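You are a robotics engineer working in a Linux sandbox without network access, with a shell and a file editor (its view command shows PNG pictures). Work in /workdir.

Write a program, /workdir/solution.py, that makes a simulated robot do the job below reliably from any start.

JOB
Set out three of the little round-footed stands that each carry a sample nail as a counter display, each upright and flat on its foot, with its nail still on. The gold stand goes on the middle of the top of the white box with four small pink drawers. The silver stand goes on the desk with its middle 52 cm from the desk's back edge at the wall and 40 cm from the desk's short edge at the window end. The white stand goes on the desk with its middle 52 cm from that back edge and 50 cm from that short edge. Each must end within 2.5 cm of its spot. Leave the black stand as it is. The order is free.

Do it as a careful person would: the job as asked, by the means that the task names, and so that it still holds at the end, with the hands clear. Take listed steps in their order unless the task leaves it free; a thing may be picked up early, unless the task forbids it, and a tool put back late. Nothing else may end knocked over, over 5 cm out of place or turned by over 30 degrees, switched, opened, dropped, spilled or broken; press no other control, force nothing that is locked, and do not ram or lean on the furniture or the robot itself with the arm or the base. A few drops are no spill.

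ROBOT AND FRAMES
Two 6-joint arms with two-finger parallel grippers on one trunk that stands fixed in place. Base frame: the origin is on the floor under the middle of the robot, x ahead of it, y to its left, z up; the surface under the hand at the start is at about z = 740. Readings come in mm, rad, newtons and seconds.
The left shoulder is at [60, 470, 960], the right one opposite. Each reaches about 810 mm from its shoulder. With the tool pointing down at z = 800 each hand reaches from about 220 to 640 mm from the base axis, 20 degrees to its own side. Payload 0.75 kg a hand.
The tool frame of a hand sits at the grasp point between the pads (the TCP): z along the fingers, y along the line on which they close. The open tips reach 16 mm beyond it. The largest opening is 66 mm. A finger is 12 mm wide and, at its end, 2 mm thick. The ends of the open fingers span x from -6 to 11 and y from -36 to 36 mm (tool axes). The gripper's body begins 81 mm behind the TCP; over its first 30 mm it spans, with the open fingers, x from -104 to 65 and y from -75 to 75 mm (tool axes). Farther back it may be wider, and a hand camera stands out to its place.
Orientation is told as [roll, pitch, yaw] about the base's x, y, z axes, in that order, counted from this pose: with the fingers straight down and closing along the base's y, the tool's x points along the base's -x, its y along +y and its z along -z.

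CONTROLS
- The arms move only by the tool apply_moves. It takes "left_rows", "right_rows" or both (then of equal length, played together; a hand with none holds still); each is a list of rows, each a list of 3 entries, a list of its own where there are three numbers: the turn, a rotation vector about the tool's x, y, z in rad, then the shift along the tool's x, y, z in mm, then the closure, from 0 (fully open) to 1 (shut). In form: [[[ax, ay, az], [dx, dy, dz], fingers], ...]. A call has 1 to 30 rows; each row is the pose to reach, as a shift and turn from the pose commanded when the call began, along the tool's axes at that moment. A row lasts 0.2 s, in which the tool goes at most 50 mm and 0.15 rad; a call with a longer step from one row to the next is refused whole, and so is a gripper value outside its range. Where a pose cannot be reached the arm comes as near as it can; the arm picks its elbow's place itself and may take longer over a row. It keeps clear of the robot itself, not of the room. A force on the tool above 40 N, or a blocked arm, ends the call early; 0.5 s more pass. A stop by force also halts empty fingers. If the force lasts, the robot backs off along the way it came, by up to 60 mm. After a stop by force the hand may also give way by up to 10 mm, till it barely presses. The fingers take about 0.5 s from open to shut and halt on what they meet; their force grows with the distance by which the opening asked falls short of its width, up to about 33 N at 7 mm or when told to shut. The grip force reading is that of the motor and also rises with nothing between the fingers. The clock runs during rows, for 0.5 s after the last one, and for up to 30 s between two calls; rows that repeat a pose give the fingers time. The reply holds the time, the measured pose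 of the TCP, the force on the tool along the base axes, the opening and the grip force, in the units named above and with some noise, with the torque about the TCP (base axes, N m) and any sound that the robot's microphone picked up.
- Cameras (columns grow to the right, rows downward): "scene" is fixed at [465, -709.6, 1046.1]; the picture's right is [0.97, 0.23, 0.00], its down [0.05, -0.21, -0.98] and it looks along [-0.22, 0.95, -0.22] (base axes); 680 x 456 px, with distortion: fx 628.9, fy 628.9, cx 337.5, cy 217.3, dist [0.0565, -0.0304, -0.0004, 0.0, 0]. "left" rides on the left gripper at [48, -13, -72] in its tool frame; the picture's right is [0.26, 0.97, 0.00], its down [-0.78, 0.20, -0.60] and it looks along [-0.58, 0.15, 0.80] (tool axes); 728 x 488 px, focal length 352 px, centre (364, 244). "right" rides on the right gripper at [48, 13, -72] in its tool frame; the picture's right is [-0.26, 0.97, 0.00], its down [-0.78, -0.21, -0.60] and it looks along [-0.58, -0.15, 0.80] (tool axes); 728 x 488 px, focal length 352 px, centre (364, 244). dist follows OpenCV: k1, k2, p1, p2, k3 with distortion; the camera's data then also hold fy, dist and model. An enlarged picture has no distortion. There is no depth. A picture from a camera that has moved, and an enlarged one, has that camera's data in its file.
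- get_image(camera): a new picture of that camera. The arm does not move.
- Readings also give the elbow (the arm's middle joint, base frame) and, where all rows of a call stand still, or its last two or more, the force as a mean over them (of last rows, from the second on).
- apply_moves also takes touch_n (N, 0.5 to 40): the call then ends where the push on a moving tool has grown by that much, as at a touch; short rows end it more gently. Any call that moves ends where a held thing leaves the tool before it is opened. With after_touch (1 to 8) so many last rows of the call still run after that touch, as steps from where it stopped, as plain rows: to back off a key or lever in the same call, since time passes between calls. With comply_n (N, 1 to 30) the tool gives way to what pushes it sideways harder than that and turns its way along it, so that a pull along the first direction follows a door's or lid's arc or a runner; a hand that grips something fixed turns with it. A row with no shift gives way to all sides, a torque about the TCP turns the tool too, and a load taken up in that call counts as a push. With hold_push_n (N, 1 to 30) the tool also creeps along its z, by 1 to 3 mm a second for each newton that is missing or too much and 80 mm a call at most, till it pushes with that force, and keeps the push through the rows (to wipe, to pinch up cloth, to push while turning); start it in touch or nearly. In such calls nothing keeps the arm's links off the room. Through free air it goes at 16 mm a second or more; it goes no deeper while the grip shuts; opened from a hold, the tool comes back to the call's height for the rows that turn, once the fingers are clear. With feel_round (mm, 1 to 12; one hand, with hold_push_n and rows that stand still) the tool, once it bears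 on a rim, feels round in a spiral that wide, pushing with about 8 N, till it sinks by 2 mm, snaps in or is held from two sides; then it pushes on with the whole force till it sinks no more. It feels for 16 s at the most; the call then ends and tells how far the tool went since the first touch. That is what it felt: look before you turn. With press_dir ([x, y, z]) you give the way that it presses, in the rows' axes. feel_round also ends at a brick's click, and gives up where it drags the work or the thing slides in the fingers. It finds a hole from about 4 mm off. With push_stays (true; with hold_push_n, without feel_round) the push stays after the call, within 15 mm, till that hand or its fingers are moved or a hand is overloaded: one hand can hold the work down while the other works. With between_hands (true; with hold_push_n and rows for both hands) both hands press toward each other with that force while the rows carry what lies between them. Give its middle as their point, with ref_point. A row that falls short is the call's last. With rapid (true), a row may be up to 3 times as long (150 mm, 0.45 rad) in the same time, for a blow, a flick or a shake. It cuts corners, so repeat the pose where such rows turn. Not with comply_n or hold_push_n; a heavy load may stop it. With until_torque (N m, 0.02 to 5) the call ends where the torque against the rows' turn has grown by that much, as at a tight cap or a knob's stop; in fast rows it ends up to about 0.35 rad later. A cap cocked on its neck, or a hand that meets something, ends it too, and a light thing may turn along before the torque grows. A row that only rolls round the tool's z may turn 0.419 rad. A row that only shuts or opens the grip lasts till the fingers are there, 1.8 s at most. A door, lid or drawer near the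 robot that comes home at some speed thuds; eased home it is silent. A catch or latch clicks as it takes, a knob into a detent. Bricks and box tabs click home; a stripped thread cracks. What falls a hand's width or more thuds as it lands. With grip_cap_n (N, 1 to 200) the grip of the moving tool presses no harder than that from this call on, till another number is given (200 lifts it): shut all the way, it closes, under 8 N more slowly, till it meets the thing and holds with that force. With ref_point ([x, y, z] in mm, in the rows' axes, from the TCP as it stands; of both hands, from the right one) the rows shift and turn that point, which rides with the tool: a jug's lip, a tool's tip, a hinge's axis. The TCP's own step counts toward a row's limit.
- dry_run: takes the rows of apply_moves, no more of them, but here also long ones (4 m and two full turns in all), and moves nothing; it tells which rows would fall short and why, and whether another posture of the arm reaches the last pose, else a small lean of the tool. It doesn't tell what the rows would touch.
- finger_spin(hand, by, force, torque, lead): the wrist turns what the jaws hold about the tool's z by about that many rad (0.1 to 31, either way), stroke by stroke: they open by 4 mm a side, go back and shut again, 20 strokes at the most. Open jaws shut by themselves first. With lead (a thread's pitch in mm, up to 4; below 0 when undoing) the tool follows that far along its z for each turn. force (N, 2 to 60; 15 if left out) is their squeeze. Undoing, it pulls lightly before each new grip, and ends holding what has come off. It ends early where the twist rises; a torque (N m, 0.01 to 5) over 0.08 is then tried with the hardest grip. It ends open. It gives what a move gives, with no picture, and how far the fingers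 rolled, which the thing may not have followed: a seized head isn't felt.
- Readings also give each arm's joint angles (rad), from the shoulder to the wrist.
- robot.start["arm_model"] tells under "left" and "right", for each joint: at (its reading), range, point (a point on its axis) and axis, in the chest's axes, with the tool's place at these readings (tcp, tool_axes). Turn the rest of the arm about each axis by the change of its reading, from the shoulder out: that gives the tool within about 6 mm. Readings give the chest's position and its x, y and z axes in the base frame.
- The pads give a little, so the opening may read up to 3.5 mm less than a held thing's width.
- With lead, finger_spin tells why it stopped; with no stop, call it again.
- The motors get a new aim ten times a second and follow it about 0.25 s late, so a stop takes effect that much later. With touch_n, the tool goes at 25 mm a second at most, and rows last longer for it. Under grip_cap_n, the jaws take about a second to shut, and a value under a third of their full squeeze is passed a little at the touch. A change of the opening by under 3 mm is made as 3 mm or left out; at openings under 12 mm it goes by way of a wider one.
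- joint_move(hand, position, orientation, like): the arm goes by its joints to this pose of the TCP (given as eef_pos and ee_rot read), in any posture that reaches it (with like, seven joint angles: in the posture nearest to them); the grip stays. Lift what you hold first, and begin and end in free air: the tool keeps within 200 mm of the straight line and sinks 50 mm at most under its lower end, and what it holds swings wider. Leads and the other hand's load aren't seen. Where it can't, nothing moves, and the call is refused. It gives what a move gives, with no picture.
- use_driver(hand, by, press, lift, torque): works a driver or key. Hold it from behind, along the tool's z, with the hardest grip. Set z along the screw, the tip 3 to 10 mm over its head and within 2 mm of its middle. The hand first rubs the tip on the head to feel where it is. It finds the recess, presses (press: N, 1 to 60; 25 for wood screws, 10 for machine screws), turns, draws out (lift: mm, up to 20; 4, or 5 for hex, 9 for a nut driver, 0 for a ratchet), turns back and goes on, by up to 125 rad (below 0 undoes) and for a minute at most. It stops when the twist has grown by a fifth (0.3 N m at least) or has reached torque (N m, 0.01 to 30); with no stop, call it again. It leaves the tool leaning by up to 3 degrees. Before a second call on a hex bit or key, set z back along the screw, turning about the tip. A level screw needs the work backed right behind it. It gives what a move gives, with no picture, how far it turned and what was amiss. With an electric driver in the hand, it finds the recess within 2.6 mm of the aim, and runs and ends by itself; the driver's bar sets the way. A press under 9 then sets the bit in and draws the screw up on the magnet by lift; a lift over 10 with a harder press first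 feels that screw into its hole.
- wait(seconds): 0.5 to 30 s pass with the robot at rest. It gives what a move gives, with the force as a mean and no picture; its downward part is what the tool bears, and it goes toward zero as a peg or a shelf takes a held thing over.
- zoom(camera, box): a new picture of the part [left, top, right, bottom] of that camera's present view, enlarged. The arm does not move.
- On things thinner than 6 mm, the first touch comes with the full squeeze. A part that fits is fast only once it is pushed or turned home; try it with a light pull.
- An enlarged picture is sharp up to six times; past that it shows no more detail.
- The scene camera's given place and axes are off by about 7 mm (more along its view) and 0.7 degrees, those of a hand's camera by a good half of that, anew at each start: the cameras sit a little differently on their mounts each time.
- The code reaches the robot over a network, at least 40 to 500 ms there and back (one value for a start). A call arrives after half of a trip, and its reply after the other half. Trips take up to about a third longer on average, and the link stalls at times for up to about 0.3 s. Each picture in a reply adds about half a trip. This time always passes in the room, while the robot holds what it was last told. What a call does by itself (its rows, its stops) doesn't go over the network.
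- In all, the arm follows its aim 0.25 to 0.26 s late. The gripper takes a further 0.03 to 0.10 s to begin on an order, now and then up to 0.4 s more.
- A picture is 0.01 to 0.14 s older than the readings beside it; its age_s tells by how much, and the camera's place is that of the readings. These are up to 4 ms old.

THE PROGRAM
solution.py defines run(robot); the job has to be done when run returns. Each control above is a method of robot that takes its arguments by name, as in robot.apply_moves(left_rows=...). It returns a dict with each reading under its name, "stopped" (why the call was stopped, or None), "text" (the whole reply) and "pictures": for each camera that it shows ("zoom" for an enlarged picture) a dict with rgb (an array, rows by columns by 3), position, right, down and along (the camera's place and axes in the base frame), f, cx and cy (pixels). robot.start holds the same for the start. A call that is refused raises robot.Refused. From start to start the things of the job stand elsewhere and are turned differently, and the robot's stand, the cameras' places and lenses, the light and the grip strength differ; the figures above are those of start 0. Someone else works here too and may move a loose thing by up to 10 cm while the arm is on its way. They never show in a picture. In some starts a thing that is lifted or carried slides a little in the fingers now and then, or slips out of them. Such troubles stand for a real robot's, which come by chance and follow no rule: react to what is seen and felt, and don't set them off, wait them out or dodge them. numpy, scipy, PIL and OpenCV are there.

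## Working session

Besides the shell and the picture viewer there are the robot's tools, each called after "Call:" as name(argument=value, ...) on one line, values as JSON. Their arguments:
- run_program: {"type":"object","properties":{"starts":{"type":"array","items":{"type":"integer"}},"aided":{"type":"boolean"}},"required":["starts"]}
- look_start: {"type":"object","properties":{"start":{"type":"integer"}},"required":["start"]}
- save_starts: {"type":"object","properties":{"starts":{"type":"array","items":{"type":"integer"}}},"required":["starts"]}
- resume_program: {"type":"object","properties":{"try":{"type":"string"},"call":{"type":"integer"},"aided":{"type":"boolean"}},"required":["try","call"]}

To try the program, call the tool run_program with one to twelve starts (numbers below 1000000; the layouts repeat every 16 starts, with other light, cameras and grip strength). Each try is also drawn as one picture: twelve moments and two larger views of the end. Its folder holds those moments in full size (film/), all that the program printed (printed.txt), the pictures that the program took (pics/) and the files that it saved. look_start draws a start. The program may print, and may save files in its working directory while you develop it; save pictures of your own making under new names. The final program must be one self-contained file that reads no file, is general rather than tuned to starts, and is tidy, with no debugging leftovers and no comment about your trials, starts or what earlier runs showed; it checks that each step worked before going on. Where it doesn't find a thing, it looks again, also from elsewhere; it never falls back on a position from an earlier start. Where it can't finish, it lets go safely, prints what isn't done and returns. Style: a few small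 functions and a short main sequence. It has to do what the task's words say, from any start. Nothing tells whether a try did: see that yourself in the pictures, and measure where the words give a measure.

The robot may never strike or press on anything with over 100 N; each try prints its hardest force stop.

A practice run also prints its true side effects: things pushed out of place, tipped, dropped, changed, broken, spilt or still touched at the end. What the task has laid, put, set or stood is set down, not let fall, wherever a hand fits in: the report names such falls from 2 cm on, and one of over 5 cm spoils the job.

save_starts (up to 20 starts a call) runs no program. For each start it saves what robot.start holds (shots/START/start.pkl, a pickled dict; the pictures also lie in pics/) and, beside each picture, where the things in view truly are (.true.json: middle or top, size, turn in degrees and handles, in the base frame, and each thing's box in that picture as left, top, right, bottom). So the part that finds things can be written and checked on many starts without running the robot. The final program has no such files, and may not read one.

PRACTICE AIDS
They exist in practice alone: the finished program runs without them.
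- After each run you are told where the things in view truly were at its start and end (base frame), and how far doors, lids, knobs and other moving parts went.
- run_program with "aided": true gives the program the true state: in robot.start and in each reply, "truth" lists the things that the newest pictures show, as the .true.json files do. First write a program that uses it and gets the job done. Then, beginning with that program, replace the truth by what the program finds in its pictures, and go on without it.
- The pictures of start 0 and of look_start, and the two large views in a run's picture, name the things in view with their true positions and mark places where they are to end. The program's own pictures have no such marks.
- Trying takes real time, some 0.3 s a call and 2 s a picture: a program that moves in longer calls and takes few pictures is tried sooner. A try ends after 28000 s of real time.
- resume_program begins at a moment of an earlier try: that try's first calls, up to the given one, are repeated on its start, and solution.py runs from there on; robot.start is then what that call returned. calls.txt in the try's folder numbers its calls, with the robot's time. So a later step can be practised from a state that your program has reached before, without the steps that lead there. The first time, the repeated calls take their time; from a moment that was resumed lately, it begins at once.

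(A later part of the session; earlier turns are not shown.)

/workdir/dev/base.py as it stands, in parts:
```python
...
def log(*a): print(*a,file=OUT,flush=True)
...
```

Call:
run_program(starts=[1,2,3,5,6,7,8,11,14,15], aided=true)

```text
start 1: the program ran to its end; ended at 64 s after 48 calls; force stops 0; side effects: none; picture: runs/005_start1/film.png
truly, at the start (base frame, mm): gold practice stand middle [340.0, 40.0, 761.0], turned -90.0 degrees; nail art organiser middle [460.0, 185.0, 785.0], turned 93.0 degrees; silver practice stand middle [340.0, -60.0, 761.0], turned -90.0 degrees; white practice stand middle [360.0, -170.0, 761.0], turned -90.0 degrees; rough-edged practice nail middle [360.0, -170.0, 782.0], turned -90.0 degrees; natural practice nail middle [340.0, -60.0, 782.0], turned -90.0 degrees; used practice nail middle [360.0, -280.0, 782.0], turned -90.0 degrees; natural practice nail middle [340.0, 40.0, 782.0], turned -90.0 degrees; black practice stand middle [360.0, -280.0, 761.0], turned -90.0 degrees; pad dish middle [502.0, -200.0, 748.0], turned -90.0 degrees; cotton pad middle [502.0, -200.0, 745.0], its own corners [[468.0, -181.0, 745.0], [477.0, -230.0, 745.0], [536.0, -220.0, 745.0], [527.0, -170.0, 745.0]], 100% lying open; dispenser lid middle [614.0, -170.0, 838.0], turned to 0.0 degrees (shut 0.0, open 125.0); dispenser pump head middle [615.0, -170.0, 786.0], turned -90.0 degrees; pink gel polish brush cap middle [610.0, -80.0, 778.0], turned -107.0 degrees; remover dispenser middle [615.0, -170.0, 782.0], turned -90.0 degrees; case catch middle [449.0, 333.0, 842.0], turned to 0.0 degrees (shut 0.0, open 90.0)
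truly, at the end (base frame, mm): gold practice stand middle [340.0, 40.0, 761.0], turned -90.0 degrees; nail art organiser middle [460.0, 185.0, 785.0], turned 93.0 degrees; silver practice stand middle [340.0, -60.0, 761.0], turned -90.0 degrees; white practice stand middle [360.0, -170.0, 761.0], turned -90.0 degrees; rough-edged practice nail middle [360.0, -170.0, 782.0], turned -90.0 degrees; used practice nail middle [360.0, -280.0, 782.0], turned -90.0 degrees; natural practice nail middle [340.0, -60.0, 782.0], turned -90.0 degrees; black practice stand middle [360.0, -280.0, 761.0], turned -90.0 degrees; pad dish middle [502.0, -200.0, 748.0], turned -90.0 degrees; cotton pad middle [502.0, -200.0, 745.0], its own corners [[468.0, -181.0, 745.0], [477.0, -230.0, 745.0], [536.0, -220.0, 745.0], [527.0, -170.0, 745.0]], 100% lying open; natural practice nail middle [340.0, 40.0, 782.0], turned -90.0 degrees; dispenser lid middle [614.0, -170.0, 838.0], turned to 0.0 degrees (shut 0.0, open 125.0); cotton pad middle [500.0, -320.0, 741.0], its own corners [[463.0, -307.0, 741.0], [480.0, -354.0, 741.0], [537.0, -333.0, 741.0], [520.0, -286.0, 741.0]], 100% lying open; dispenser pump head middle [615.0, -170.0, 786.0], turned -90.0 degrees; remover dispenser middle [615.0, -170.0, 782.0], turned -90.0 degrees; pink gel polish brush cap middle [610.0, -80.0, 778.0], turned -107.0 degrees
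truly, parts that move: dispenser lid turns from 0 (shut) to 125 (open) degrees: 0 at the start, 0 to 0 on the way, 0 at the end; case catch turns from 0 (shut) to 90 (open) degrees: 0 at the start, 0 to 0 on the way, 0 at the end; sixty second key slides from 0 (shut) to 2 (open) mm: -0 at the start, -0 to -0 on the way, -0 at the end; thirty second key slides from 0 (shut) to 2 (open) mm: -0 at the start, -0 to -0 on the way, -0 at the end; case lid turns from 0 (shut) to 100 (open) degrees: -0 at the start, -0 to -0 on the way, -0 at the end; tape drawer slides from 0 (shut) to 75 (open) mm: 0 at the start, 0 to 0 on the way, 0 at the end; tips drawer slides from 0 (shut) to 75 (open) mm: 0 at the start, 0 to 0 on the way, 0 at the end

start 2: the program ran to its end; ended at 60 s after 46 calls; force stops 0; side effects: none; picture: runs/005_start2/film.png
truly, at the start (base frame, mm): gold practice stand middle [290.0, 90.0, 761.0], turned -90.0 degrees; nail art organiser middle [398.0, 283.0, 785.0], turned 0.0 degrees; silver practice stand middle [290.0, -10.0, 761.0], turned -90.0 degrees; white practice stand middle [310.0, -120.0, 761.0], turned -90.0 degrees; rough-edged practice nail middle [310.0, -120.0, 782.0], turned -90.0 degrees; natural practice nail middle [290.0, -10.0, 782.0], turned -90.0 degrees; used practice nail middle [310.0, -230.0, 782.0], turned -90.0 degrees; dispenser lid middle [564.0, -120.0, 838.0], turned to 0.0 degrees (shut 0.0, open 125.0); natural practice nail middle [290.0, 90.0, 782.0], turned -90.0 degrees; case catch middle [399.0, 383.0, 842.0], turned to 0.0 degrees (shut 0.0, open 90.0); tips drawer middle [357.0, 280.0, 800.0], slid to 0.0 (shut 0.0, open 75.0); pad dish middle [452.0, -150.0, 748.0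], turned -90.0 degrees; cotton pad middle [452.0, -150.0, 745.0], its own corners [[418.0, -131.0, 745.0], [427.0, -180.0, 745.0], [486.0, -169.0, 745.0], [477.0, -120.0, 745.0]], 100% lying open; dispenser pump head middle [565.0, -120.0, 786.0], turned -90.0 degrees; tape drawer middle [439.0, 280.0, 800.0], slid to 0.0 (shut 0.0, open 75.0); black practice stand middle [310.0, -230.0, 761.0], turned -90.0 degrees
truly, at the end (base frame, mm): gold practice stand middle [290.0, 90.0, 761.0], turned -90.0 degrees; nail art organiser middle [398.0, 283.0, 785.0], turned 0.0 degrees; silver practice stand middle [290.0, -10.0, 761.0], turned -90.0 degrees; manicure desk top [555.0, -450.0, 740.0], turned -90.0 degrees; white practice stand middle [310.0, -120.0, 761.0], turned -90.0 degrees; rough-edged practice nail middle [310.0, -120.0, 782.0], turned -90.0 degrees; natural practice nail middle [290.0, -10.0, 782.0], turned -90.0 degrees; used practice nail middle [310.0, -230.0, 782.0], turned -90.0 degrees; black practice stand middle [310.0, -230.0, 761.0], turned -90.0 degrees; pad dish middle [452.0, -150.0, 748.0], turned -90.0 degrees; cotton pad middle [452.0, -150.0, 745.0], its own corners [[418.0, -131.0, 745.0], [427.0, -180.0, 745.0], [486.0, -169.0, 745.0], [477.0, -120.0, 745.0]], 100% lying open; natural practice nail middle [290.0, 90.0, 782.0], turned -90.0 degrees; case catch middle [399.0, 383.0, 842.0], turned to 0.0 degrees (shut 0.0, open 90.0); dispenser lid middle [564.0, -120.0, 838.0], turned to 0.0 degrees (shut 0.0, open 125.0); dispenser pump head middle [565.0, -120.0, 786.0], turned -90.0 degrees; cotton pad middle [450.0, -270.0, 741.0], its own corners [[413.0, -257.0, 741.0], [430.0, -304.0, 741.0], [487.0, -283.0, 741.0], [470.0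, -236.0, 741.0]], 100% lying open
truly, parts that move: dispenser lid turns from 0 (shut) to 125 (open) degrees: 0 at the start, 0 to 0 on the way, 0 at the end; case catch turns from 0 (shut) to 90 (open) degrees: 0 at the start, 0 to 0 on the way, 0 at the end; tips drawer slides from 0 (shut) to 75 (open) mm: 0 at the start, 0 to 0 on the way, 0 at the end; tape drawer slides from 0 (shut) to 75 (open) mm: 0 at the start, 0 to 0 on the way, 0 at the end; thirty second key slides from 0 (shut) to 2 (open) mm: -0 at the start, -0 to -0 on the way, -0 at the end; sixty second key slides from 0 (shut) to 2 (open) mm: -0 at the start, -0 to -0 on the way, -0 at the end; tools drawer slides from 0 (shut) to 75 (open) mm: 0 at the start, 0 to 0 on the way, 0 at the end; case lid turns from 0 (shut) to 100 (open) degrees: -0 at the start, -0 to -0 on the way, -0 at the end

start 3: the program ran to its end; ended at 73 s after 51 calls; force stops 0; side effects: none; picture: runs/005_start3/film.png
truly, at the start (base frame, mm): gold practice stand middle [290.0, 40.0, 761.0], turned -90.0 degrees; nail art organiser middle [379.0, 168.0, 785.0], turned -159.0 degrees; silver practice stand middle [290.0, -60.0, 761.0], turned -90.0 degrees; white practice stand middle [310.0, -170.0, 761.0], turned -90.0 degrees; tape drawer middle [339.0, 156.0, 800.0], slid to 0.0 (shut 0.0, open 75.0); tips drawer middle [416.0, 186.0, 800.0], slid to 0.0 (shut 0.0, open 75.0); natural practice nail middle [290.0, 40.0, 782.0], turned -90.0 degrees; rough-edged practice nail middle [310.0, -170.0, 782.0], turned -90.0 degrees; case catch middle [399.0, 333.0, 842.0], turned to 0.0 degrees (shut 0.0, open 90.0); used practice nail middle [310.0, -280.0, 782.0], turned -90.0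 degrees; sixty second key middle [570.0, 157.0, 848.0], slid to -0.0 (shut 0.0, open 2.0); natural practice nail middle [290.0, -60.0, 782.0], turned -90.0 degrees; thirty second key middle [570.0, 243.0, 848.0], slid to -0.0 (shut 0.0, open 2.0); black practice stand middle [310.0, -280.0, 761.0], turned -90.0 degrees; dispenser lid middle [564.0, -170.0, 838.0], turned to 0.0 degrees (shut 0.0, open 125.0); empty polish bottle brush cap middle [565.0, 45.0, 783.0], turned -90.0 degrees
truly, at the end (base frame, mm): gold practice stand middle [290.0, 40.0, 761.0], turned -90.0 degrees; nail art organiser middle [379.0, 168.0, 785.0], turned -159.0 degrees; silver practice stand middle [290.0, -60.0, 761.0], turned -90.0 degrees; manicure desk top [555.0, -500.0, 740.0], turned -90.0 degrees; white practice stand middle [310.0, -170.0, 761.0], turned -90.0 degrees; rough-edged practice nail middle [310.0, -170.0, 782.0], turned -90.0 degrees; used practice nail middle [310.0, -280.0, 782.0], turned -90.0 degrees; natural practice nail middle [290.0, -60.0, 782.0], turned -90.0 degrees; black practice stand middle [310.0, -280.0, 761.0], turned -90.0 degrees; pad dish middle [452.0, -200.0, 748.0], turned -90.0 degrees; cotton pad middle [452.0, -200.0, 745.0], its own corners [[418.0, -181.0, 745.0], [427.0, -230.0, 745.0], [486.0, -220.0, 745.0], [477.0, -170.0, 745.0]], 100% lying open; natural practice nail middle [290.0, 40.0, 782.0], turned -90.0 degrees; case catch middle [399.0, 333.0, 842.0], turned to 0.0 degrees (shut 0.0, open 90.0); dispenser lid middle [564.0, -170.0, 838.0], turned to 0.0 degrees (shut 0.0, open 125.0); cotton pad middle [450.0, -320.0, 741.0], its own corners [[413.0, -307.0, 741.0], [430.0, -354.0, 741.0], [487.0, -333.0, 741.0], [470.0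, -286.0, 741.0]], 100% lying open; dispenser pump head middle [565.0, -170.0, 786.0], turned -90.0 degrees
truly, parts that move: tape drawer slides from 0 (shut) to 75 (open) mm: 0 at the start, 0 to 0 on the way, 0 at the end; tips drawer slides from 0 (shut) to 75 (open) mm: 0 at the start, 0 to 0 on the way, 0 at the end; case catch turns from 0 (shut) to 90 (open) degrees: 0 at the start, 0 to 0 on the way, 0 at the end; sixty second key slides from 0 (shut) to 2 (open) mm: -0 at the start, -0 to -0 on the way, -0 at the end; thirty second key slides from 0 (shut) to 2 (open) mm: -0 at the start, -0 to -0 on the way, -0 at the end; dispenser lid turns from 0 (shut) to 125 (open) degrees: 0 at the start, 0 to 0 on the way, 0 at the end; spare drawer slides from 0 (shut) to 75 (open) mm: 0 at the start, 0 to 0 on the way, 0 at the end; tools drawer slides from 0 (shut) to 75 (open) mm: 0 at the start, 0 to 0 on the way, 0 at the end

start 5: the program ran to its end; ended at 61 s after 49 calls; force stops 0; side effects: none; picture: runs/005_start5/film.png
truly, at the start (base frame, mm): gold practice stand middle [290.0, 90.0, 761.0], turned -90.0 degrees; nail art organiser middle [391.0, 246.0, 785.0], turned 51.0 degrees; silver practice stand middle [290.0, -10.0, 761.0], turned -90.0 degrees; white practice stand middle [310.0, -120.0, 761.0], turned -90.0 degrees; tips drawer middle [368.0, 212.0, 800.0], slid to 0.0 (shut 0.0, open 75.0); tape drawer middle [419.0, 276.0, 800.0], slid to 0.0 (shut 0.0, open 75.0); case catch middle [399.0, 383.0, 842.0], turned to 0.0 degrees (shut 0.0, open 90.0); sixty second key middle [570.0, 207.0, 848.0], slid to -0.0 (shut 0.0, open 2.0); tools drawer middle [368.0, 212.0, 757.0], slid to 0.0 (shut 0.0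, open 75.0); thirty second key middle [570.0, 293.0, 848.0], slid to -0.0 (shut 0.0, open 2.0); spare drawer middle [419.0, 276.0, 757.0], slid to 0.0 (shut 0.0, open 75.0); natural practice nail middle [290.0, 90.0, 782.0], turned -90.0 degrees; case lid middle [488.0, 425.0, 832.0], turned to -0.0 degrees (shut 0.0, open 100.0); rough-edged practice nail middle [310.0, -120.0, 782.0], turned -90.0 degrees; natural practice nail middle [290.0, -10.0, 782.0], turned -90.0 degrees; empty polish bottle brush cap middle [565.0, 95.0, 783.0], turned -90.0 degrees
truly, at the end (base frame, mm): gold practice stand middle [290.0, 90.0, 761.0], turned -90.0 degrees; nail art organiser middle [391.0, 246.0, 785.0], turned 51.0 degrees; silver practice stand middle [290.0, -10.0, 761.0], turned -90.0 degrees; white practice stand middle [310.0, -120.0, 761.0], turned -90.0 degrees; rough-edged practice nail middle [310.0, -120.0, 782.0], turned -90.0 degrees; used practice nail middle [310.0, -230.0, 782.0], turned -90.0 degrees; natural practice nail middle [290.0, -10.0, 782.0], turned -90.0 degrees; black practice stand middle [310.0, -230.0, 761.0], turned -90.0 degrees; pad dish middle [452.0, -150.0, 748.0], turned -90.0 degrees; cotton pad middle [452.0, -150.0, 745.0], its own corners [[418.0, -131.0, 745.0], [427.0, -180.0, 745.0], [486.0, -169.0, 745.0], [477.0, -120.0, 745.0]], 100% lying open; natural practice nail middle [290.0, 90.0, 782.0], turned -90.0 degrees; case catch middle [399.0, 383.0, 842.0], turned to 0.0 degrees (shut 0.0, open 90.0); dispenser lid middle [564.0, -120.0, 838.0], turned to 0.0 degrees (shut 0.0, open 125.0); cotton pad middle [450.0, -270.0, 741.0], its own corners [[413.0, -257.0, 741.0], [430.0, -304.0, 741.0], [487.0, -283.0, 741.0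], [470.0, -236.0, 741.0]], 100% lying open; dispenser pump head middle [565.0, -120.0, 786.0], turned -90.0 degrees; remover dispenser middle [565.0, -120.0, 782.0], turned -90.0 degrees
truly, parts that move: tips drawer slides from 0 (shut) to 75 (open) mm: 0 at the start, 0 to 0 on the way, 0 at the end; tape drawer slides from 0 (shut) to 75 (open) mm: 0 at the start, 0 to 0 on the way, 0 at the end; case catch turns from 0 (shut) to 90 (open) degrees: 0 at the start, 0 to 0 on the way, 0 at the end; sixty second key slides from 0 (shut) to 2 (open) mm: -0 at the start, -0 to -0 on the way, -0 at the end; tools drawer slides from 0 (shut) to 75 (open) mm: 0 at the start, 0 to 0 on the way, 0 at the end; thirty second key slides from 0 (shut) to 2 (open) mm: -0 at the start, -0 to -0 on the way, -0 at the end; spare drawer slides from 0 (shut) to 75 (open) mm: 0 at the start, 0 to 0 on the way, 0 at the end; case lid turns from 0 (shut) to 100 (open) degrees: -0 at the start, -0 to -0 on the way, -0 at the end

start 6: the program ran to its end; ended at 67 s after 50 calls; force stops 0; side effects: none; picture: runs/005_start6/film.png
truly, at the start (base frame, mm): gold practice stand middle [390.0, -10.0, 761.0], turned -90.0 degrees; nail art organiser middle [529.0, 140.0, 785.0], turned 82.0 degrees; silver practice stand middle [390.0, -110.0, 761.0], turned -90.0 degrees; white practice stand middle [410.0, -220.0, 761.0], turned -90.0 degrees; case catch middle [499.0, 283.0, 842.0], turned to 0.0 degrees (shut 0.0, open 90.0); tips drawer middle [527.0, 99.0, 800.0], slid to 0.0 (shut 0.0, open 75.0); tape drawer middle [538.0, 180.0, 800.0], slid to 0.0 (shut 0.0, open 75.0); natural practice nail middle [390.0, -10.0, 782.0], turned -90.0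 degrees; tools drawer middle [527.0, 99.0, 757.0], slid to 0.0 (shut 0.0, open 75.0); spare drawer middle [538.0, 180.0, 757.0], slid to 0.0 (shut 0.0, open 75.0); natural practice nail middle [390.0, -110.0, 782.0], turned -90.0 degrees; case lid middle [588.0, 325.0, 832.0], turned to -0.0 degrees (shut 0.0, open 100.0); rough-edged practice nail middle [410.0, -220.0, 782.0], turned -90.0 degrees; thirty second key middle [670.0, 193.0, 848.0], slid to -0.0 (shut 0.0, open 2.0); sixty second key middle [670.0, 107.0, 848.0], slid to -0.0 (shut 0.0, open 2.0); travel case middle [584.0, 325.0, 788.0], turned -90.0 degrees
truly, at the end (base frame, mm): gold practice stand middle [390.0, -10.0, 761.0], turned -90.0 degrees; nail art organiser middle [529.0, 140.0, 785.0], turned 82.0 degrees; silver practice stand middle [390.0, -110.0, 761.0], turned -90.0 degrees; white practice stand middle [410.0, -220.0, 761.0], turned -90.0 degrees; rough-edged practice nail middle [410.0, -220.0, 782.0], turned -90.0 degrees; natural practice nail middle [390.0, -110.0, 782.0], turned -90.0 degrees; used practice nail middle [410.0, -330.0, 782.0], turned -90.0 degrees; black practice stand middle [410.0, -330.0, 761.0], turned -90.0 degrees; pad dish middle [552.0, -250.0, 748.0], turned -90.0 degrees; cotton pad middle [552.0, -250.0, 745.0], its own corners [[518.0, -231.0, 745.0], [527.0, -280.0, 745.0], [586.0, -270.0, 745.0], [577.0, -220.0, 745.0]], 100% lying open; natural practice nail middle [390.0, -10.0, 782.0], turned -90.0 degrees; dispenser lid middle [664.0, -220.0, 838.0], turned to 0.0 degrees (shut 0.0, open 125.0); cotton pad middle [550.0, -370.0, 741.0], its own corners [[513.0, -357.0, 741.0], [530.0, -404.0, 741.0], [587.0, -383.0, 741.0], [570.0, -336.0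, 741.0]], 100% lying open; dispenser pump head middle [665.0, -220.0, 786.0], turned -90.0 degrees; pink gel polish brush cap middle [660.0, -130.0, 778.0], turned -107.0 degrees; remover dispenser middle [665.0, -220.0, 782.0], turned -90.0 degrees
truly, parts that move: case catch turns from 0 (shut) to 90 (open) degrees: 0 at the start, 0 to 0 on the way, 0 at the end; tips drawer slides from 0 (shut) to 75 (open) mm: 0 at the start, 0 to 0 on the way, 0 at the end; tape drawer slides from 0 (shut) to 75 (open) mm: 0 at the start, 0 to 0 on the way, 0 at the end; tools drawer slides from 0 (shut) to 75 (open) mm: 0 at the start, 0 to 0 on the way, 0 at the end; spare drawer slides from 0 (shut) to 75 (open) mm: 0 at the start, 0 to 0 on the way, 0 at the end; case lid turns from 0 (shut) to 100 (open) degrees: -0 at the start, -0 to -0 on the way, -0 at the end; thirty second key slides from 0 (shut) to 2 (open) mm: -0 at the start, -0 to -0 on the way, -0 at the end; sixty second key slides from 0 (shut) to 2 (open) mm: -0 at the start, -0 to -0 on the way, -0 at the end

start 7: the program ran to its end; ended at 60 s after 49 calls; force stops 0; side effects: none; picture: runs/005_start7/film.png
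truly, at the start (base frame, mm): gold practice stand middle [390.0, 40.0, 761.0], turned -90.0 degrees; nail art organiser middle [479.0, 198.0, 785.0], turned -129.0 degrees; silver practice stand middle [390.0, -60.0, 761.0], turned -90.0 degrees; manicure desk top [655.0, -500.0, 740.0], turned -90.0 degrees; white practice stand middle [410.0, -170.0, 761.0], turned -90.0 degrees; rough-edged practice nail middle [410.0, -170.0, 782.0], turned -90.0 degrees; natural practice nail middle [390.0, -60.0, 782.0], turned -90.0 degrees; used practice nail middle [410.0, -280.0, 782.0], turned -90.0 degrees; black practice stand middle [410.0, -280.0, 761.0], turned -90.0 degrees; natural practice nail middle [390.0, 40.0, 782.0], turned -90.0 degrees; pad dish middle [552.0, -200.0, 748.0], turned -90.0 degrees; cotton pad middle [552.0, -200.0, 745.0], its own corners [[518.0, -181.0, 745.0], [527.0, -230.0, 745.0], [586.0, -219.0, 745.0], [577.0, -170.0, 745.0]], 100% lying open; dispenser lid middle [664.0, -170.0, 838.0], turned to 0.0 degrees (shut 0.0, open 125.0); tape drawer middle [451.0, 168.0, 800.0], slid to 0.0 (shut 0.0, open 75.0); dispenser pump head middle [665.0, -170.0, 786.0], turned -90.0 degrees; cotton pad middle [550.0, -320.0, 741.0], its own corners [[513.0, -307.0, 741.0], [530.0, -354.0, 741.0], [587.0, -333.0, 741.0], [570.0, -286.0, 741.0]], 100% lying open
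truly, at the end (base frame, mm): gold practice stand middle [390.0, 40.0, 761.0], turned -90.0 degrees; nail art organiser middle [479.0, 198.0, 785.0], turned -129.0 degrees; silver practice stand middle [390.0, -60.0, 761.0], turned -90.0 degrees; manicure desk top [655.0, -500.0, 740.0], turned -90.0 degrees; white practice stand middle [410.0, -170.0, 761.0], turned -90.0 degrees; rough-edged practice nail middle [410.0, -170.0, 782.0], turned -90.0 degrees; natural practice nail middle [390.0, -60.0, 782.0], turned -90.0 degrees; used practice nail middle [410.0, -280.0, 782.0], turned -90.0 degrees; black practice stand middle [410.0, -280.0, 761.0], turned -90.0 degrees; pad dish middle [552.0, -200.0, 748.0], turned -90.0 degrees; cotton pad middle [552.0, -200.0, 745.0], its own corners [[518.0, -181.0, 745.0], [527.0, -230.0, 745.0], [586.0, -219.0, 745.0], [577.0, -170.0, 745.0]], 100% lying open; natural practice nail middle [390.0, 40.0, 782.0], turned -90.0 degrees; dispenser lid middle [664.0, -170.0, 838.0], turned to 0.0 degrees (shut 0.0, open 125.0); cotton pad middle [550.0, -320.0, 741.0], its own corners [[513.0, -307.0, 741.0], [530.0, -354.0, 741.0], [587.0, -333.0, 741.0], [570.0, -286.0, 741.0]], 100% lying open; dispenser pump head middle [665.0, -170.0, 786.0], turned -90.0 degrees; pink gel polish brush cap middle [660.0, -80.0, 778.0], turned -107.0 degrees
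truly, parts that move: dispenser lid turns from 0 (shut) to 125 (open) degrees: 0 at the start, 0 to 0 on the way, 0 at the end; tape drawer slides from 0 (shut) to 75 (open) mm: 0 at the start, 0 to 0 on the way, 0 at the end; spare drawer slides from 0 (shut) to 75 (open) mm: 0 at the start, 0 to 0 on the way, 0 at the end; tips drawer slides from 0 (shut) to 75 (open) mm: 0 at the start, 0 to 0 on the way, 0 at the end; case catch turns from 0 (shut) to 90 (open) degrees: 0 at the start, 0 to 0 on the way, 0 at the end; tools drawer slides from 0 (shut) to 75 (open) mm: 0 at the start, 0 to 0 on the way, 0 at the end; thirty second key slides from 0 (shut) to 2 (open) mm: -0 at the start, -0 to -0 on the way, -0 at the end; sixty second key slides from 0 (shut) to 2 (open) mm: -0 at the start, -0 to -0 on the way, -0 at the end

start 8: the program ran to its end; ended at 63 s after 51 calls; force stops 0; side effects: none; picture: runs/005_start8/film.png
truly, at the start (base frame, mm): gold practice stand middle [290.0, 90.0, 761.0], turned -90.0 degrees; nail art organiser middle [421.0, 261.0, 785.0], turned 1.0 degrees; silver practice stand middle [290.0, -10.0, 761.0], turned -90.0 degrees; white practice stand middle [310.0, -120.0, 761.0], turned -90.0 degrees; case catch middle [399.0, 383.0, 842.0], turned to 0.0 degrees (shut 0.0, open 90.0); rough-edged practice nail middle [310.0, -120.0, 782.0], turned -90.0 degrees; natural practice nail middle [290.0, -10.0, 782.0], turned -90.0 degrees; tips drawer middle [380.0, 257.0, 800.0], slid to 0.0 (shut 0.0, open 75.0); thirty second key middle [570.0, 293.0, 848.0], slid to -0.0 (shut 0.0, open 2.0); tape drawer middle [462.0, 258.0, 800.0], slid to 0.0 (shut 0.0, open 75.0); used practice nail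 middle [310.0, -230.0, 782.0], turned -90.0 degrees; case lid middle [488.0, 425.0, 832.0], turned to -0.0 degrees (shut 0.0, open 100.0); sixty second key middle [570.0, 207.0, 848.0], slid to -0.0 (shut 0.0, open 2.0); dispenser lid middle [564.0, -120.0, 838.0], turned to 0.0 degrees (shut 0.0, open 125.0); natural practice nail middle [290.0, 90.0, 782.0], turned -90.0 degrees; dispenser pump head middle [565.0, -120.0, 786.0], turned -90.0 degrees
truly, at the end (base frame, mm): gold practice stand middle [290.0, 90.0, 761.0], turned -90.0 degrees; nail art organiser middle [421.0, 261.0, 785.0], turned 1.0 degrees; silver practice stand middle [290.0, -10.0, 761.0], turned -90.0 degrees; white practice stand middle [310.0, -120.0, 761.0], turned -90.0 degrees; rough-edged practice nail middle [310.0, -120.0, 782.0], turned -90.0 degrees; natural practice nail middle [290.0, -10.0, 782.0], turned -90.0 degrees; used practice nail middle [310.0, -230.0, 782.0], turned -90.0 degrees; black practice stand middle [310.0, -230.0, 761.0], turned -90.0 degrees; pad dish middle [452.0, -150.0, 748.0], turned -90.0 degrees; cotton pad middle [452.0, -150.0, 745.0], its own corners [[418.0, -131.0, 745.0], [427.0, -180.0, 745.0], [486.0, -169.0, 745.0], [477.0, -120.0, 745.0]], 100% lying open; natural practice nail middle [290.0, 90.0, 782.0], turned -90.0 degrees; case catch middle [399.0, 383.0, 842.0], turned to 0.0 degrees (shut 0.0, open 90.0); dispenser lid middle [564.0, -120.0, 838.0], turned to 0.0 degrees (shut 0.0, open 125.0); dispenser pump head middle [565.0, -120.0, 786.0], turned -90.0 degrees; cotton pad middle [450.0, -270.0, 741.0], its own corners [[413.0, -257.0, 741.0], [430.0, -304.0, 741.0], [487.0, -283.0, 741.0], [470.0, -236.0, 741.0]], 100% lying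 open; pink gel polish brush cap middle [560.0, -30.0, 778.0], turned -107.0 degrees
truly, parts that move: case catch turns from 0 (shut) to 90 (open) degrees: 0 at the start, 0 to 0 on the way, 0 at the end; tips drawer slides from 0 (shut) to 75 (open) mm: 0 at the start, 0 to 0 on the way, 0 at the end; thirty second key slides from 0 (shut) to 2 (open) mm: -0 at the start, -0 to -0 on the way, -0 at the end; tape drawer slides from 0 (shut) to 75 (open) mm: 0 at the start, 0 to 0 on the way, 0 at the end; case lid turns from 0 (shut) to 100 (open) degrees: -0 at the start, -0 to -0 on the way, -0 at the end; sixty second key slides from 0 (shut) to 2 (open) mm: -0 at the start, -0 to -0 on the way, -0 at the end; dispenser lid turns from 0 (shut) to 125 (open) degrees: 0 at the start, 0 to 0 on the way, 0 at the end; tools drawer slides from 0 (shut) to 75 (open) mm: 0 at the start, 0 to 0 on the way, 0 at the end

start 11: the program ran to its end; ended at 74 s after 48 calls; force stops 0; side effects: none; picture: runs/005_start11/film.png
truly, at the start (base frame, mm): gold practice stand middle [290.0, 40.0, 761.0], turned -90.0 degrees; nail art organiser middle [428.0, 167.0, 785.0], turned -174.0 degrees; silver practice stand middle [290.0, -60.0, 761.0], turned -90.0 degrees; white practice stand middle [310.0, -170.0, 761.0], turned -90.0 degrees; tape drawer middle [387.0, 166.0, 800.0], slid to 0.0 (shut 0.0, open 75.0); natural practice nail middle [290.0, 40.0, 782.0], turned -90.0 degrees; tips drawer middle [469.0, 174.0, 800.0], slid to 0.0 (shut 0.0, open 75.0); case catch middle [399.0, 333.0, 842.0], turned to 0.0 degrees (shut 0.0, open 90.0); rough-edged practice nail middle [310.0, -170.0, 782.0], turned -90.0 degrees; sixty second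 key middle [570.0, 157.0, 848.0], slid to -0.0 (shut 0.0, open 2.0); used practice nail middle [310.0, -280.0, 782.0], turned -90.0 degrees; natural practice nail middle [290.0, -60.0, 782.0], turned -90.0 degrees; thirty second key middle [570.0, 243.0, 848.0], slid to -0.0 (shut 0.0, open 2.0); black practice stand middle [310.0, -280.0, 761.0], turned -90.0 degrees; empty polish bottle brush cap middle [565.0, 45.0, 783.0], turned -90.0 degrees; dispenser lid middle [564.0, -170.0, 838.0], turned to 0.0 degrees (shut 0.0, open 125.0)
truly, at the end (base frame, mm): gold practice stand middle [290.0, 40.0, 761.0], turned -90.0 degrees; nail art organiser middle [428.0, 167.0, 785.0], turned -174.0 degrees; silver practice stand middle [290.0, -60.0, 761.0], turned -90.0 degrees; manicure desk top [555.0, -500.0, 740.0], turned -90.0 degrees; white practice stand middle [310.0, -170.0, 761.0], turned -90.0 degrees; rough-edged practice nail middle [310.0, -170.0, 782.0], turned -90.0 degrees; used practice nail middle [310.0, -280.0, 782.0], turned -90.0 degrees; natural practice nail middle [290.0, -60.0, 782.0], turned -90.0 degrees; black practice stand middle [310.0, -280.0, 761.0], turned -90.0 degrees; pad dish middle [452.0, -200.0, 748.0], turned -90.0 degrees; cotton pad middle [452.0, -200.0, 745.0], its own corners [[418.0, -181.0, 745.0], [427.0, -230.0, 745.0], [486.0, -220.0, 745.0], [477.0, -170.0, 745.0]], 100% lying open; natural practice nail middle [290.0, 40.0, 782.0], turned -90.0 degrees; dispenser lid middle [564.0, -170.0, 838.0], turned to 0.0 degrees (shut 0.0, open 125.0); case catch middle [399.0, 333.0, 842.0], turned to 0.0 degrees (shut 0.0, open 90.0); cotton pad middle [450.0, -320.0, 741.0], its own corners [[413.0, -307.0, 741.0],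 [430.0, -354.0, 741.0], [487.0, -333.0, 741.0], [470.0, -286.0, 741.0]], 100% lying open; dispenser pump head middle [565.0, -170.0, 786.0], turned -90.0 degrees
truly, parts that move: tape drawer slides from 0 (shut) to 75 (open) mm: 0 at the start, 0 to 0 on the way, 0 at the end; tips drawer slides from 0 (shut) to 75 (open) mm: 0 at the start, 0 to 0 on the way, 0 at the end; case catch turns from 0 (shut) to 90 (open) degrees: 0 at the start, 0 to 0 on the way, 0 at the end; sixty second key slides from 0 (shut) to 2 (open) mm: -0 at the start, -0 to -0 on the way, -0 at the end; thirty second key slides from 0 (shut) to 2 (open) mm: -0 at the start, -0 to -0 on the way, -0 at the end; dispenser lid turns from 0 (shut) to 125 (open) degrees: 0 at the start, 0 to 0 on the way, 0 at the end; spare drawer slides from 0 (shut) to 75 (open) mm: 0 at the start, 0 to 0 on the way, 0 at the end; tools drawer slides from 0 (shut) to 75 (open) mm: 0 at the start, 0 to 0 on the way, 0 at the end

start 14: the program ran to its end; ended at 61 s after 49 calls; force stops 0; side effects: none; picture: runs/005_start14/film.png
truly, at the start (base frame, mm): gold practice stand middle [390.0, -10.0, 761.0], turned -90.0 degrees; nail art organiser middle [496.0, 151.0, 785.0], turned 105.0 degrees; silver practice stand middle [390.0, -110.0, 761.0], turned -90.0 degrees; white practice stand middle [410.0, -220.0, 761.0], turned -90.0 degrees; rough-edged practice nail middle [410.0, -220.0, 782.0], turned -90.0 degrees; natural practice nail middle [390.0, -110.0, 782.0], turned -90.0 degrees; natural practice nail middle [390.0, -10.0, 782.0], turned -90.0 degrees; used practice nail middle [410.0, -330.0, 782.0], turned -90.0 degrees; black practice stand middle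 [410.0, -330.0, 761.0], turned -90.0 degrees; case catch middle [499.0, 283.0, 842.0], turned to 0.0 degrees (shut 0.0, open 90.0); pad dish middle [552.0, -250.0, 748.0], turned -90.0 degrees; cotton pad middle [552.0, -250.0, 745.0], its own corners [[518.0, -231.0, 745.0], [527.0, -280.0, 745.0], [586.0, -270.0, 745.0], [577.0, -220.0, 745.0]], 100% lying open; dispenser lid middle [664.0, -220.0, 838.0], turned to 0.0 degrees (shut 0.0, open 125.0); dispenser pump head middle [665.0, -220.0, 786.0], turned -90.0 degrees; pink gel polish brush cap middle [660.0, -130.0, 778.0], turned -107.0 degrees; sixty second key middle [670.0, 107.0, 848.0], slid to -0.0 (shut 0.0, open 2.0)
truly, at the end (base frame, mm): gold practice stand middle [390.0, -10.0, 761.0], turned -90.0 degrees; nail art organiser middle [496.0, 151.0, 785.0], turned 105.0 degrees; silver practice stand middle [390.0, -110.0, 761.0], turned -90.0 degrees; white practice stand middle [410.0, -220.0, 761.0], turned -90.0 degrees; rough-edged practice nail middle [410.0, -220.0, 782.0], turned -90.0 degrees; used practice nail middle [410.0, -330.0, 782.0], turned -90.0 degrees; natural practice nail middle [390.0, -110.0, 782.0], turned -90.0 degrees; black practice stand middle [410.0, -330.0, 761.0], turned -90.0 degrees; pad dish middle [552.0, -250.0, 748.0], turned -90.0 degrees; cotton pad middle [552.0, -250.0, 745.0], its own corners [[518.0, -231.0, 745.0], [527.0, -280.0, 745.0], [586.0, -270.0, 745.0], [577.0, -220.0, 745.0]], 100% lying open; natural practice nail middle [390.0, -10.0, 782.0], turned -90.0 degrees; dispenser lid middle [664.0, -220.0, 838.0], turned to 0.0 degrees (shut 0.0, open 125.0); cotton pad middle [550.0, -370.0, 741.0], its own corners [[513.0, -357.0, 741.0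], [530.0, -404.0, 741.0], [587.0, -383.0, 741.0], [570.0, -336.0, 741.0]], 100% lying open; dispenser pump head middle [665.0, -220.0, 786.0], turned -90.0 degrees; remover dispenser middle [665.0, -220.0, 782.0], turned -90.0 degrees; pink gel polish brush cap middle [660.0, -130.0, 778.0], turned -107.0 degrees
truly, parts that move: case catch turns from 0 (shut) to 90 (open) degrees: 0 at the start, 0 to 0 on the way, 0 at the end; dispenser lid turns from 0 (shut) to 125 (open) degrees: 0 at the start, 0 to 0 on the way, 0 at the end; sixty second key slides from 0 (shut) to 2 (open) mm: -0 at the start, -0 to -0 on the way, -0 at the end; thirty second key slides from 0 (shut) to 2 (open) mm: -0 at the start, -0 to -0 on the way, -0 at the end; case lid turns from 0 (shut) to 100 (open) degrees: -0 at the start, -0 to -0 on the way, -0 at the end; tape drawer slides from 0 (shut) to 75 (open) mm: 0 at the start, 0 to 0 on the way, 0 at the end; tips drawer slides from 0 (shut) to 75 (open) mm: 0 at the start, 0 to 0 on the way, 0 at the end

start 15: the program ran to its end; ended at 60 s after 52 calls; force stops 0; side effects: none; picture: runs/005_start15/film.png
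truly, at the start (base frame, mm): gold practice stand middle [390.0, -10.0, 761.0], turned -90.0 degrees; nail art organiser middle [517.0, 141.0, 785.0], turned -19.0 degrees; silver practice stand middle [390.0, -110.0, 761.0], turned -90.0 degrees; white practice stand middle [410.0, -220.0, 761.0], turned -90.0 degrees; rough-edged practice nail middle [410.0, -220.0, 782.0], turned -90.0 degrees; tips drawer middle [477.0, 151.0, 800.0], slid to 0.0 (shut 0.0, open 75.0); natural practice nail middle [390.0, -110.0, 782.0], turned -90.0 degrees; natural practice nail middle [390.0, -10.0, 782.0], turned -90.0 degrees; used practice nail middle [410.0, -330.0, 782.0], turned -90.0 degrees; case catch middle [499.0, 283.0, 842.0], turned to 0.0 degrees (shut 0.0, open 90.0); tools drawer middle [477.0, 151.0, 757.0], slid to 0.0 (shut 0.0, open 75.0); tape drawer middle [555.0, 125.0, 800.0], slid to 0.0 (shut 0.0, open 75.0); black practice stand middle [410.0, -330.0, 761.0], turned -90.0 degrees; spare drawer middle [555.0, 125.0, 757.0], slid to 0.0 (shut 0.0, open 75.0); pad dish middle [552.0, -250.0, 748.0], turned -90.0 degrees; cotton pad middle [552.0, -250.0, 745.0], its own corners [[518.0, -231.0, 745.0], [527.0, -280.0, 745.0], [586.0, -270.0, 745.0], [577.0, -220.0, 745.0]], 100% lying open
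truly, at the end (base frame, mm): gold practice stand middle [390.0, -10.0, 761.0], turned -90.0 degrees; nail art organiser middle [517.0, 141.0, 785.0], turned -19.0 degrees; silver practice stand middle [390.0, -110.0, 761.0], turned -90.0 degrees; white practice stand middle [410.0, -220.0, 761.0], turned -90.0 degrees; rough-edged practice nail middle [410.0, -220.0, 782.0], turned -90.0 degrees; used practice nail middle [410.0, -330.0, 782.0], turned -90.0 degrees; natural practice nail middle [390.0, -110.0, 782.0], turned -90.0 degrees; black practice stand middle [410.0, -330.0, 761.0], turned -90.0 degrees; pad dish middle [552.0, -250.0, 748.0], turned -90.0 degrees; cotton pad middle [552.0, -250.0, 745.0], its own corners [[518.0, -231.0, 745.0], [527.0, -280.0, 745.0], [586.0, -270.0, 745.0], [577.0, -220.0, 745.0]], 100% lying open; natural practice nail middle [390.0, -10.0, 782.0], turned -90.0 degrees; dispenser lid middle [664.0, -220.0, 838.0], turned to 0.0 degrees (shut 0.0, open 125.0); cotton pad middle [550.0, -370.0, 741.0], its own corners [[513.0, -357.0, 741.0], [530.0, -404.0, 741.0], [587.0, -383.0, 741.0], [570.0, -336.0, 741.0]], 100% lying open; dispenser pump head middle [665.0, -220.0, 786.0], turned -90.0 degrees; remover dispenser middle [665.0, -220.0, 782.0], turned -90.0 degrees; pink gel polish brush cap middle [660.0, -130.0, 778.0], turned -107.0 degrees
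truly, parts that move: tips drawer slides from 0 (shut) to 75 (open) mm: 0 at the start, 0 to 0 on the way, 0 at the end; case catch turns from 0 (shut) to 90 (open) degrees: 0 at the start, 0 to 0 on the way, 0 at the end; tools drawer slides from 0 (shut) to 75 (open) mm: 0 at the start, 0 to 0 on the way, 0 at the end; tape drawer slides from 0 (shut) to 75 (open) mm: 0 at the start, 0 to 0 on the way, 0 at the end; spare drawer slides from 0 (shut) to 75 (open) mm: 0 at the start, 0 to 0 on the way, 0 at the end; sixty second key slides from 0 (shut) to 2 (open) mm: -0 at the start, -0 to -0 on the way, -0 at the end; dispenser lid turns from 0 (shut) to 125 (open) degrees: 0 at the start, 0 to 0 on the way, 0 at the end; case lid turns from 0 (shut) to 100 (open) degrees: -0 at the start, -0 to -0 on the way, -0 at the end
```

```bash
cd /workdir; cat > dev/data.py <<'E'
import pickle,glob,numpy as np,cv2
def runs(pat='runs/005_start*'):
    for d in sorted(glob.glob(pat),key=lambda d:int(d.split('start')[1])):
        st,L=pickle.load(open(d+'/log.pkl','rb')); yield int(d.split('start')[1]),st,L
def sheet(ims,cols,scale=1,out='/tmp/a.png'):
    ims=[cv2.resize(i,None,fx=scale,fy=scale,interpolation=cv2.INTER_AREA if scale<1 else cv2.INTER_CUBIC) for i in ims]
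    h=max(i.shape[0] for i in ims);w=max(i.shape[1] for i in ims)
    W=np.zeros((h*((len(ims)+cols-1)//cols),w*cols,3),np.uint8)
    for k,i in enumerate(ims):
        if i.ndim==2: i=np.dstack([i]*3)
        W[h*(k//cols):h*(k//cols)+i.shape[0],w*(k%cols):w*(k%cols)+i.shape[1]]=i
    cv2.imwrite(out,W[...,::-1])
E
python3 - <<'E'
import sys; sys.path.insert(0,'dev')
from data import *
ims=[]
for s,st,L in runs():
    ims.append([e for e in L if e['tag']=='sA'][0]['pic']['rgb'])
    if s==3: ims+=[e['pic']['rgb'] for e in L if e['tag'] in('sB','sC','sR')]
    if s==15: ims+=[e['pic']['rgb'] for e in L if e['tag'] in('sB','sR')]
sheet(ims,3,.7)
E
```

```text
(no output)
```

View /tmp/a.png

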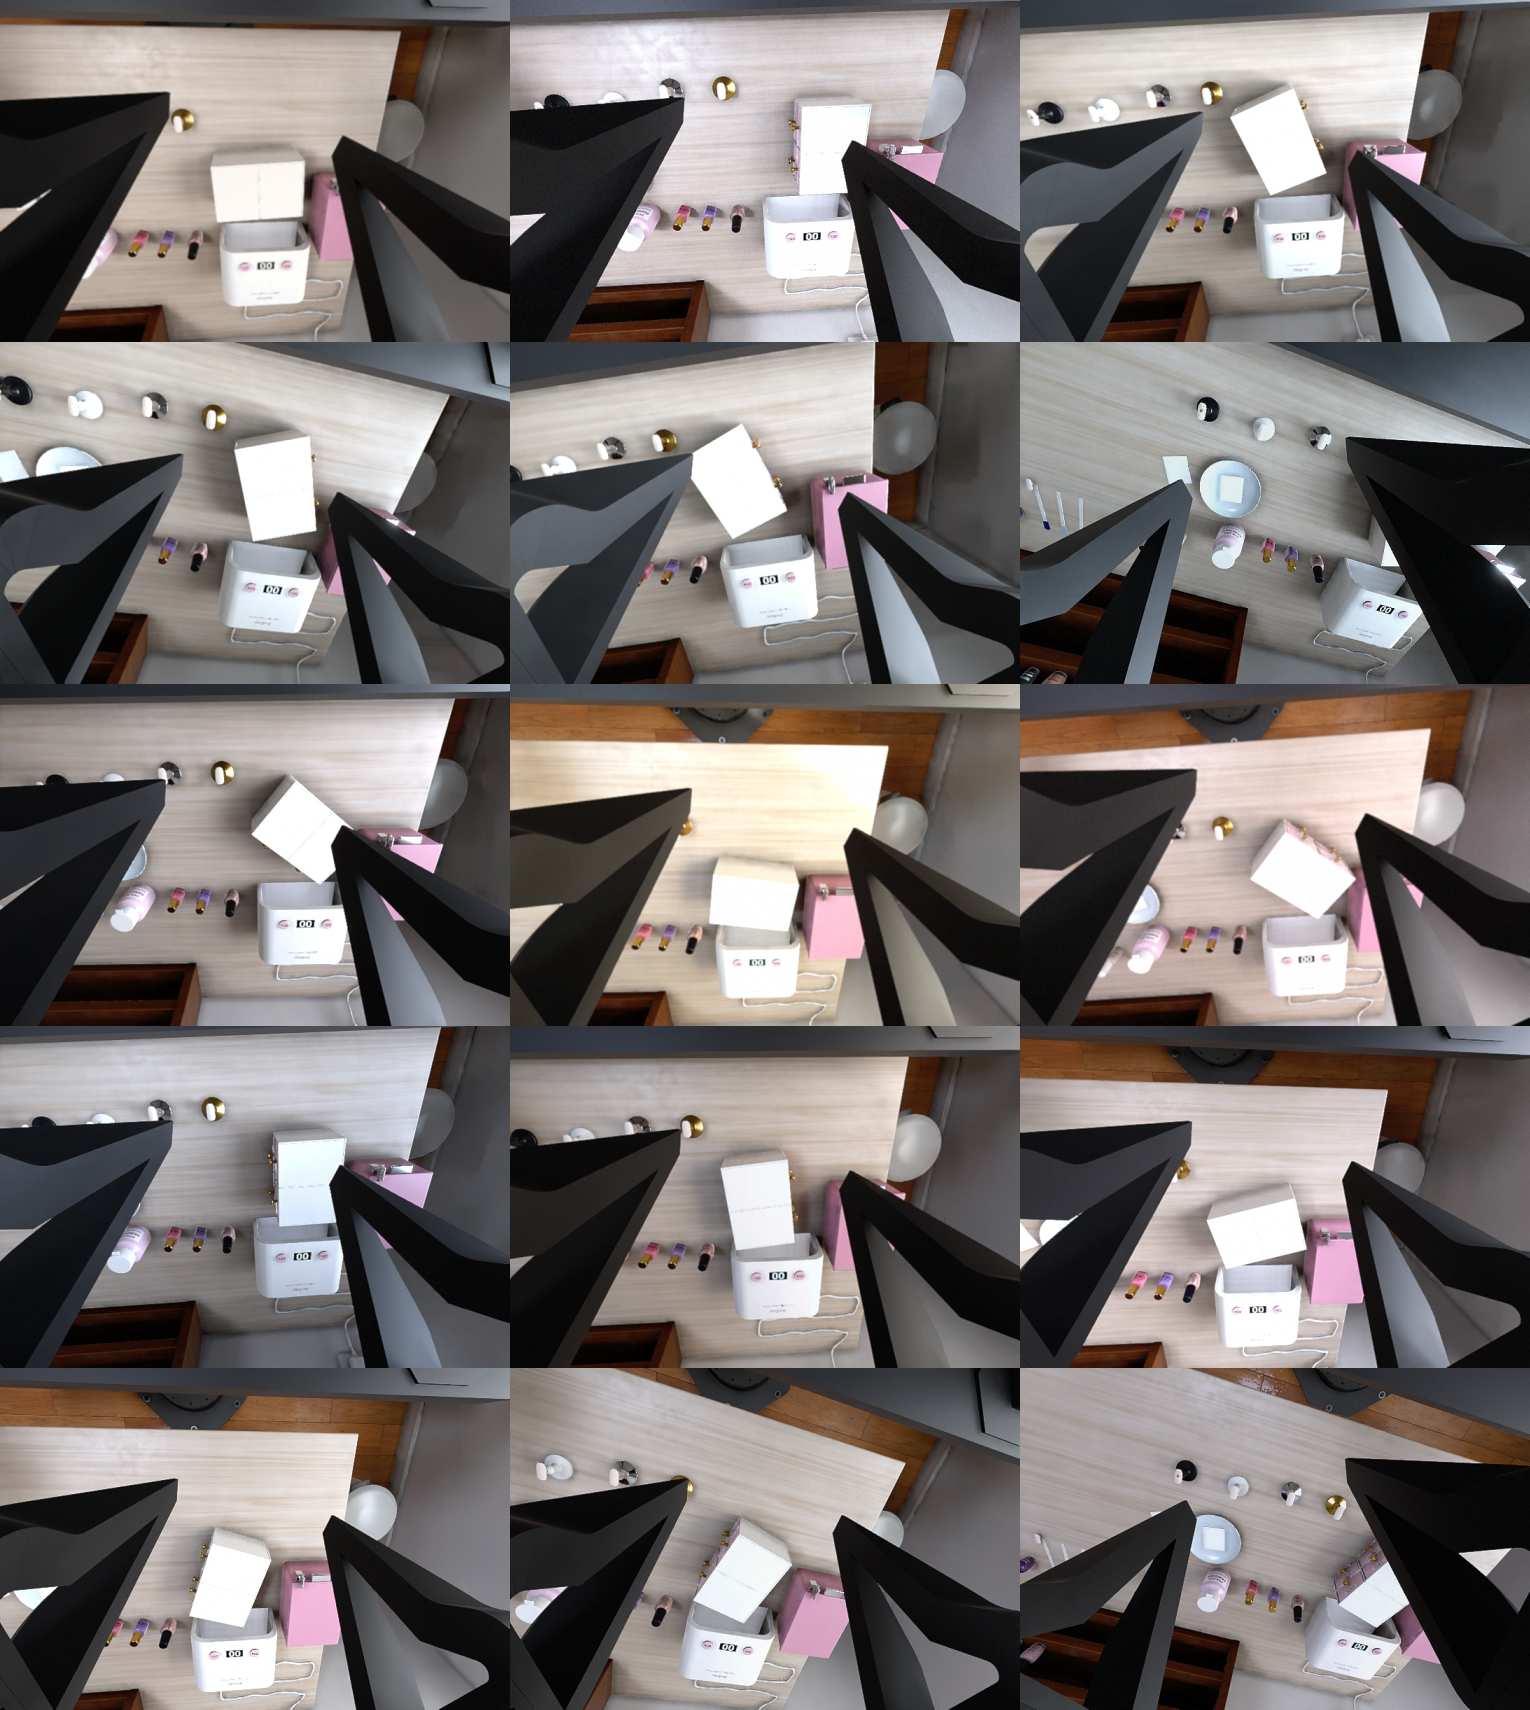

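```bash
cd /workdir; python3 - <<'E'
import sys; sys.path.insert(0,'dev')
from data import *
ims=[]
for s,st,L in runs():
    im=[e for e in L if e['tag']=='sB'][0]['pic']['rgb']
    l=np.log(cv2.GaussianBlur(im.astype(np.float32),(0,0),1.5)+10)
    w=l[...,0]-l[...,2]; w-=np.median(w[60:160,250:500])
    ims.append(np.clip(128+w*600,0,255).astype(np.uint8))
for s,st,L in runs():
  if s in (3,8):
    im=[e for e in L if e['tag']=='near white'][0]['pic']['rgb']
    l=np.log(cv2.GaussianBlur(im.astype(np.float32),(0,0),1.5)+10)
    w=l[...,0]-l[...,2]; w-=np.median(w[20:160,150:600])
    ims.append(np.clip(128+w*600,0,255).astype(np.uint8))
sheet(ims,3,.6)
ims=[]
for s,st,L in runs():
    for e in L:
        if e['tag'].split()[-1] in('white','silver') :
            c=e['pic']; P=np.array(e['known'][e['tag'].split()[1]+' practice stand']['centre'])-c['position']; z=P@c['along']
            u,v=c['cx']+c['f']*P@c['right']/z,c['cy']+c['f']*P@c['down']/z; k=150/(100*c['f']/z)
            ims.append(cv2.warpAffine(c['rgb'],np.array([[k,0,75-k*u],[0,k,75-k*v]]),(150,150)))
sheet(ims,8,1,'/tmp/b.png')
E
```

```text
(no output)
```

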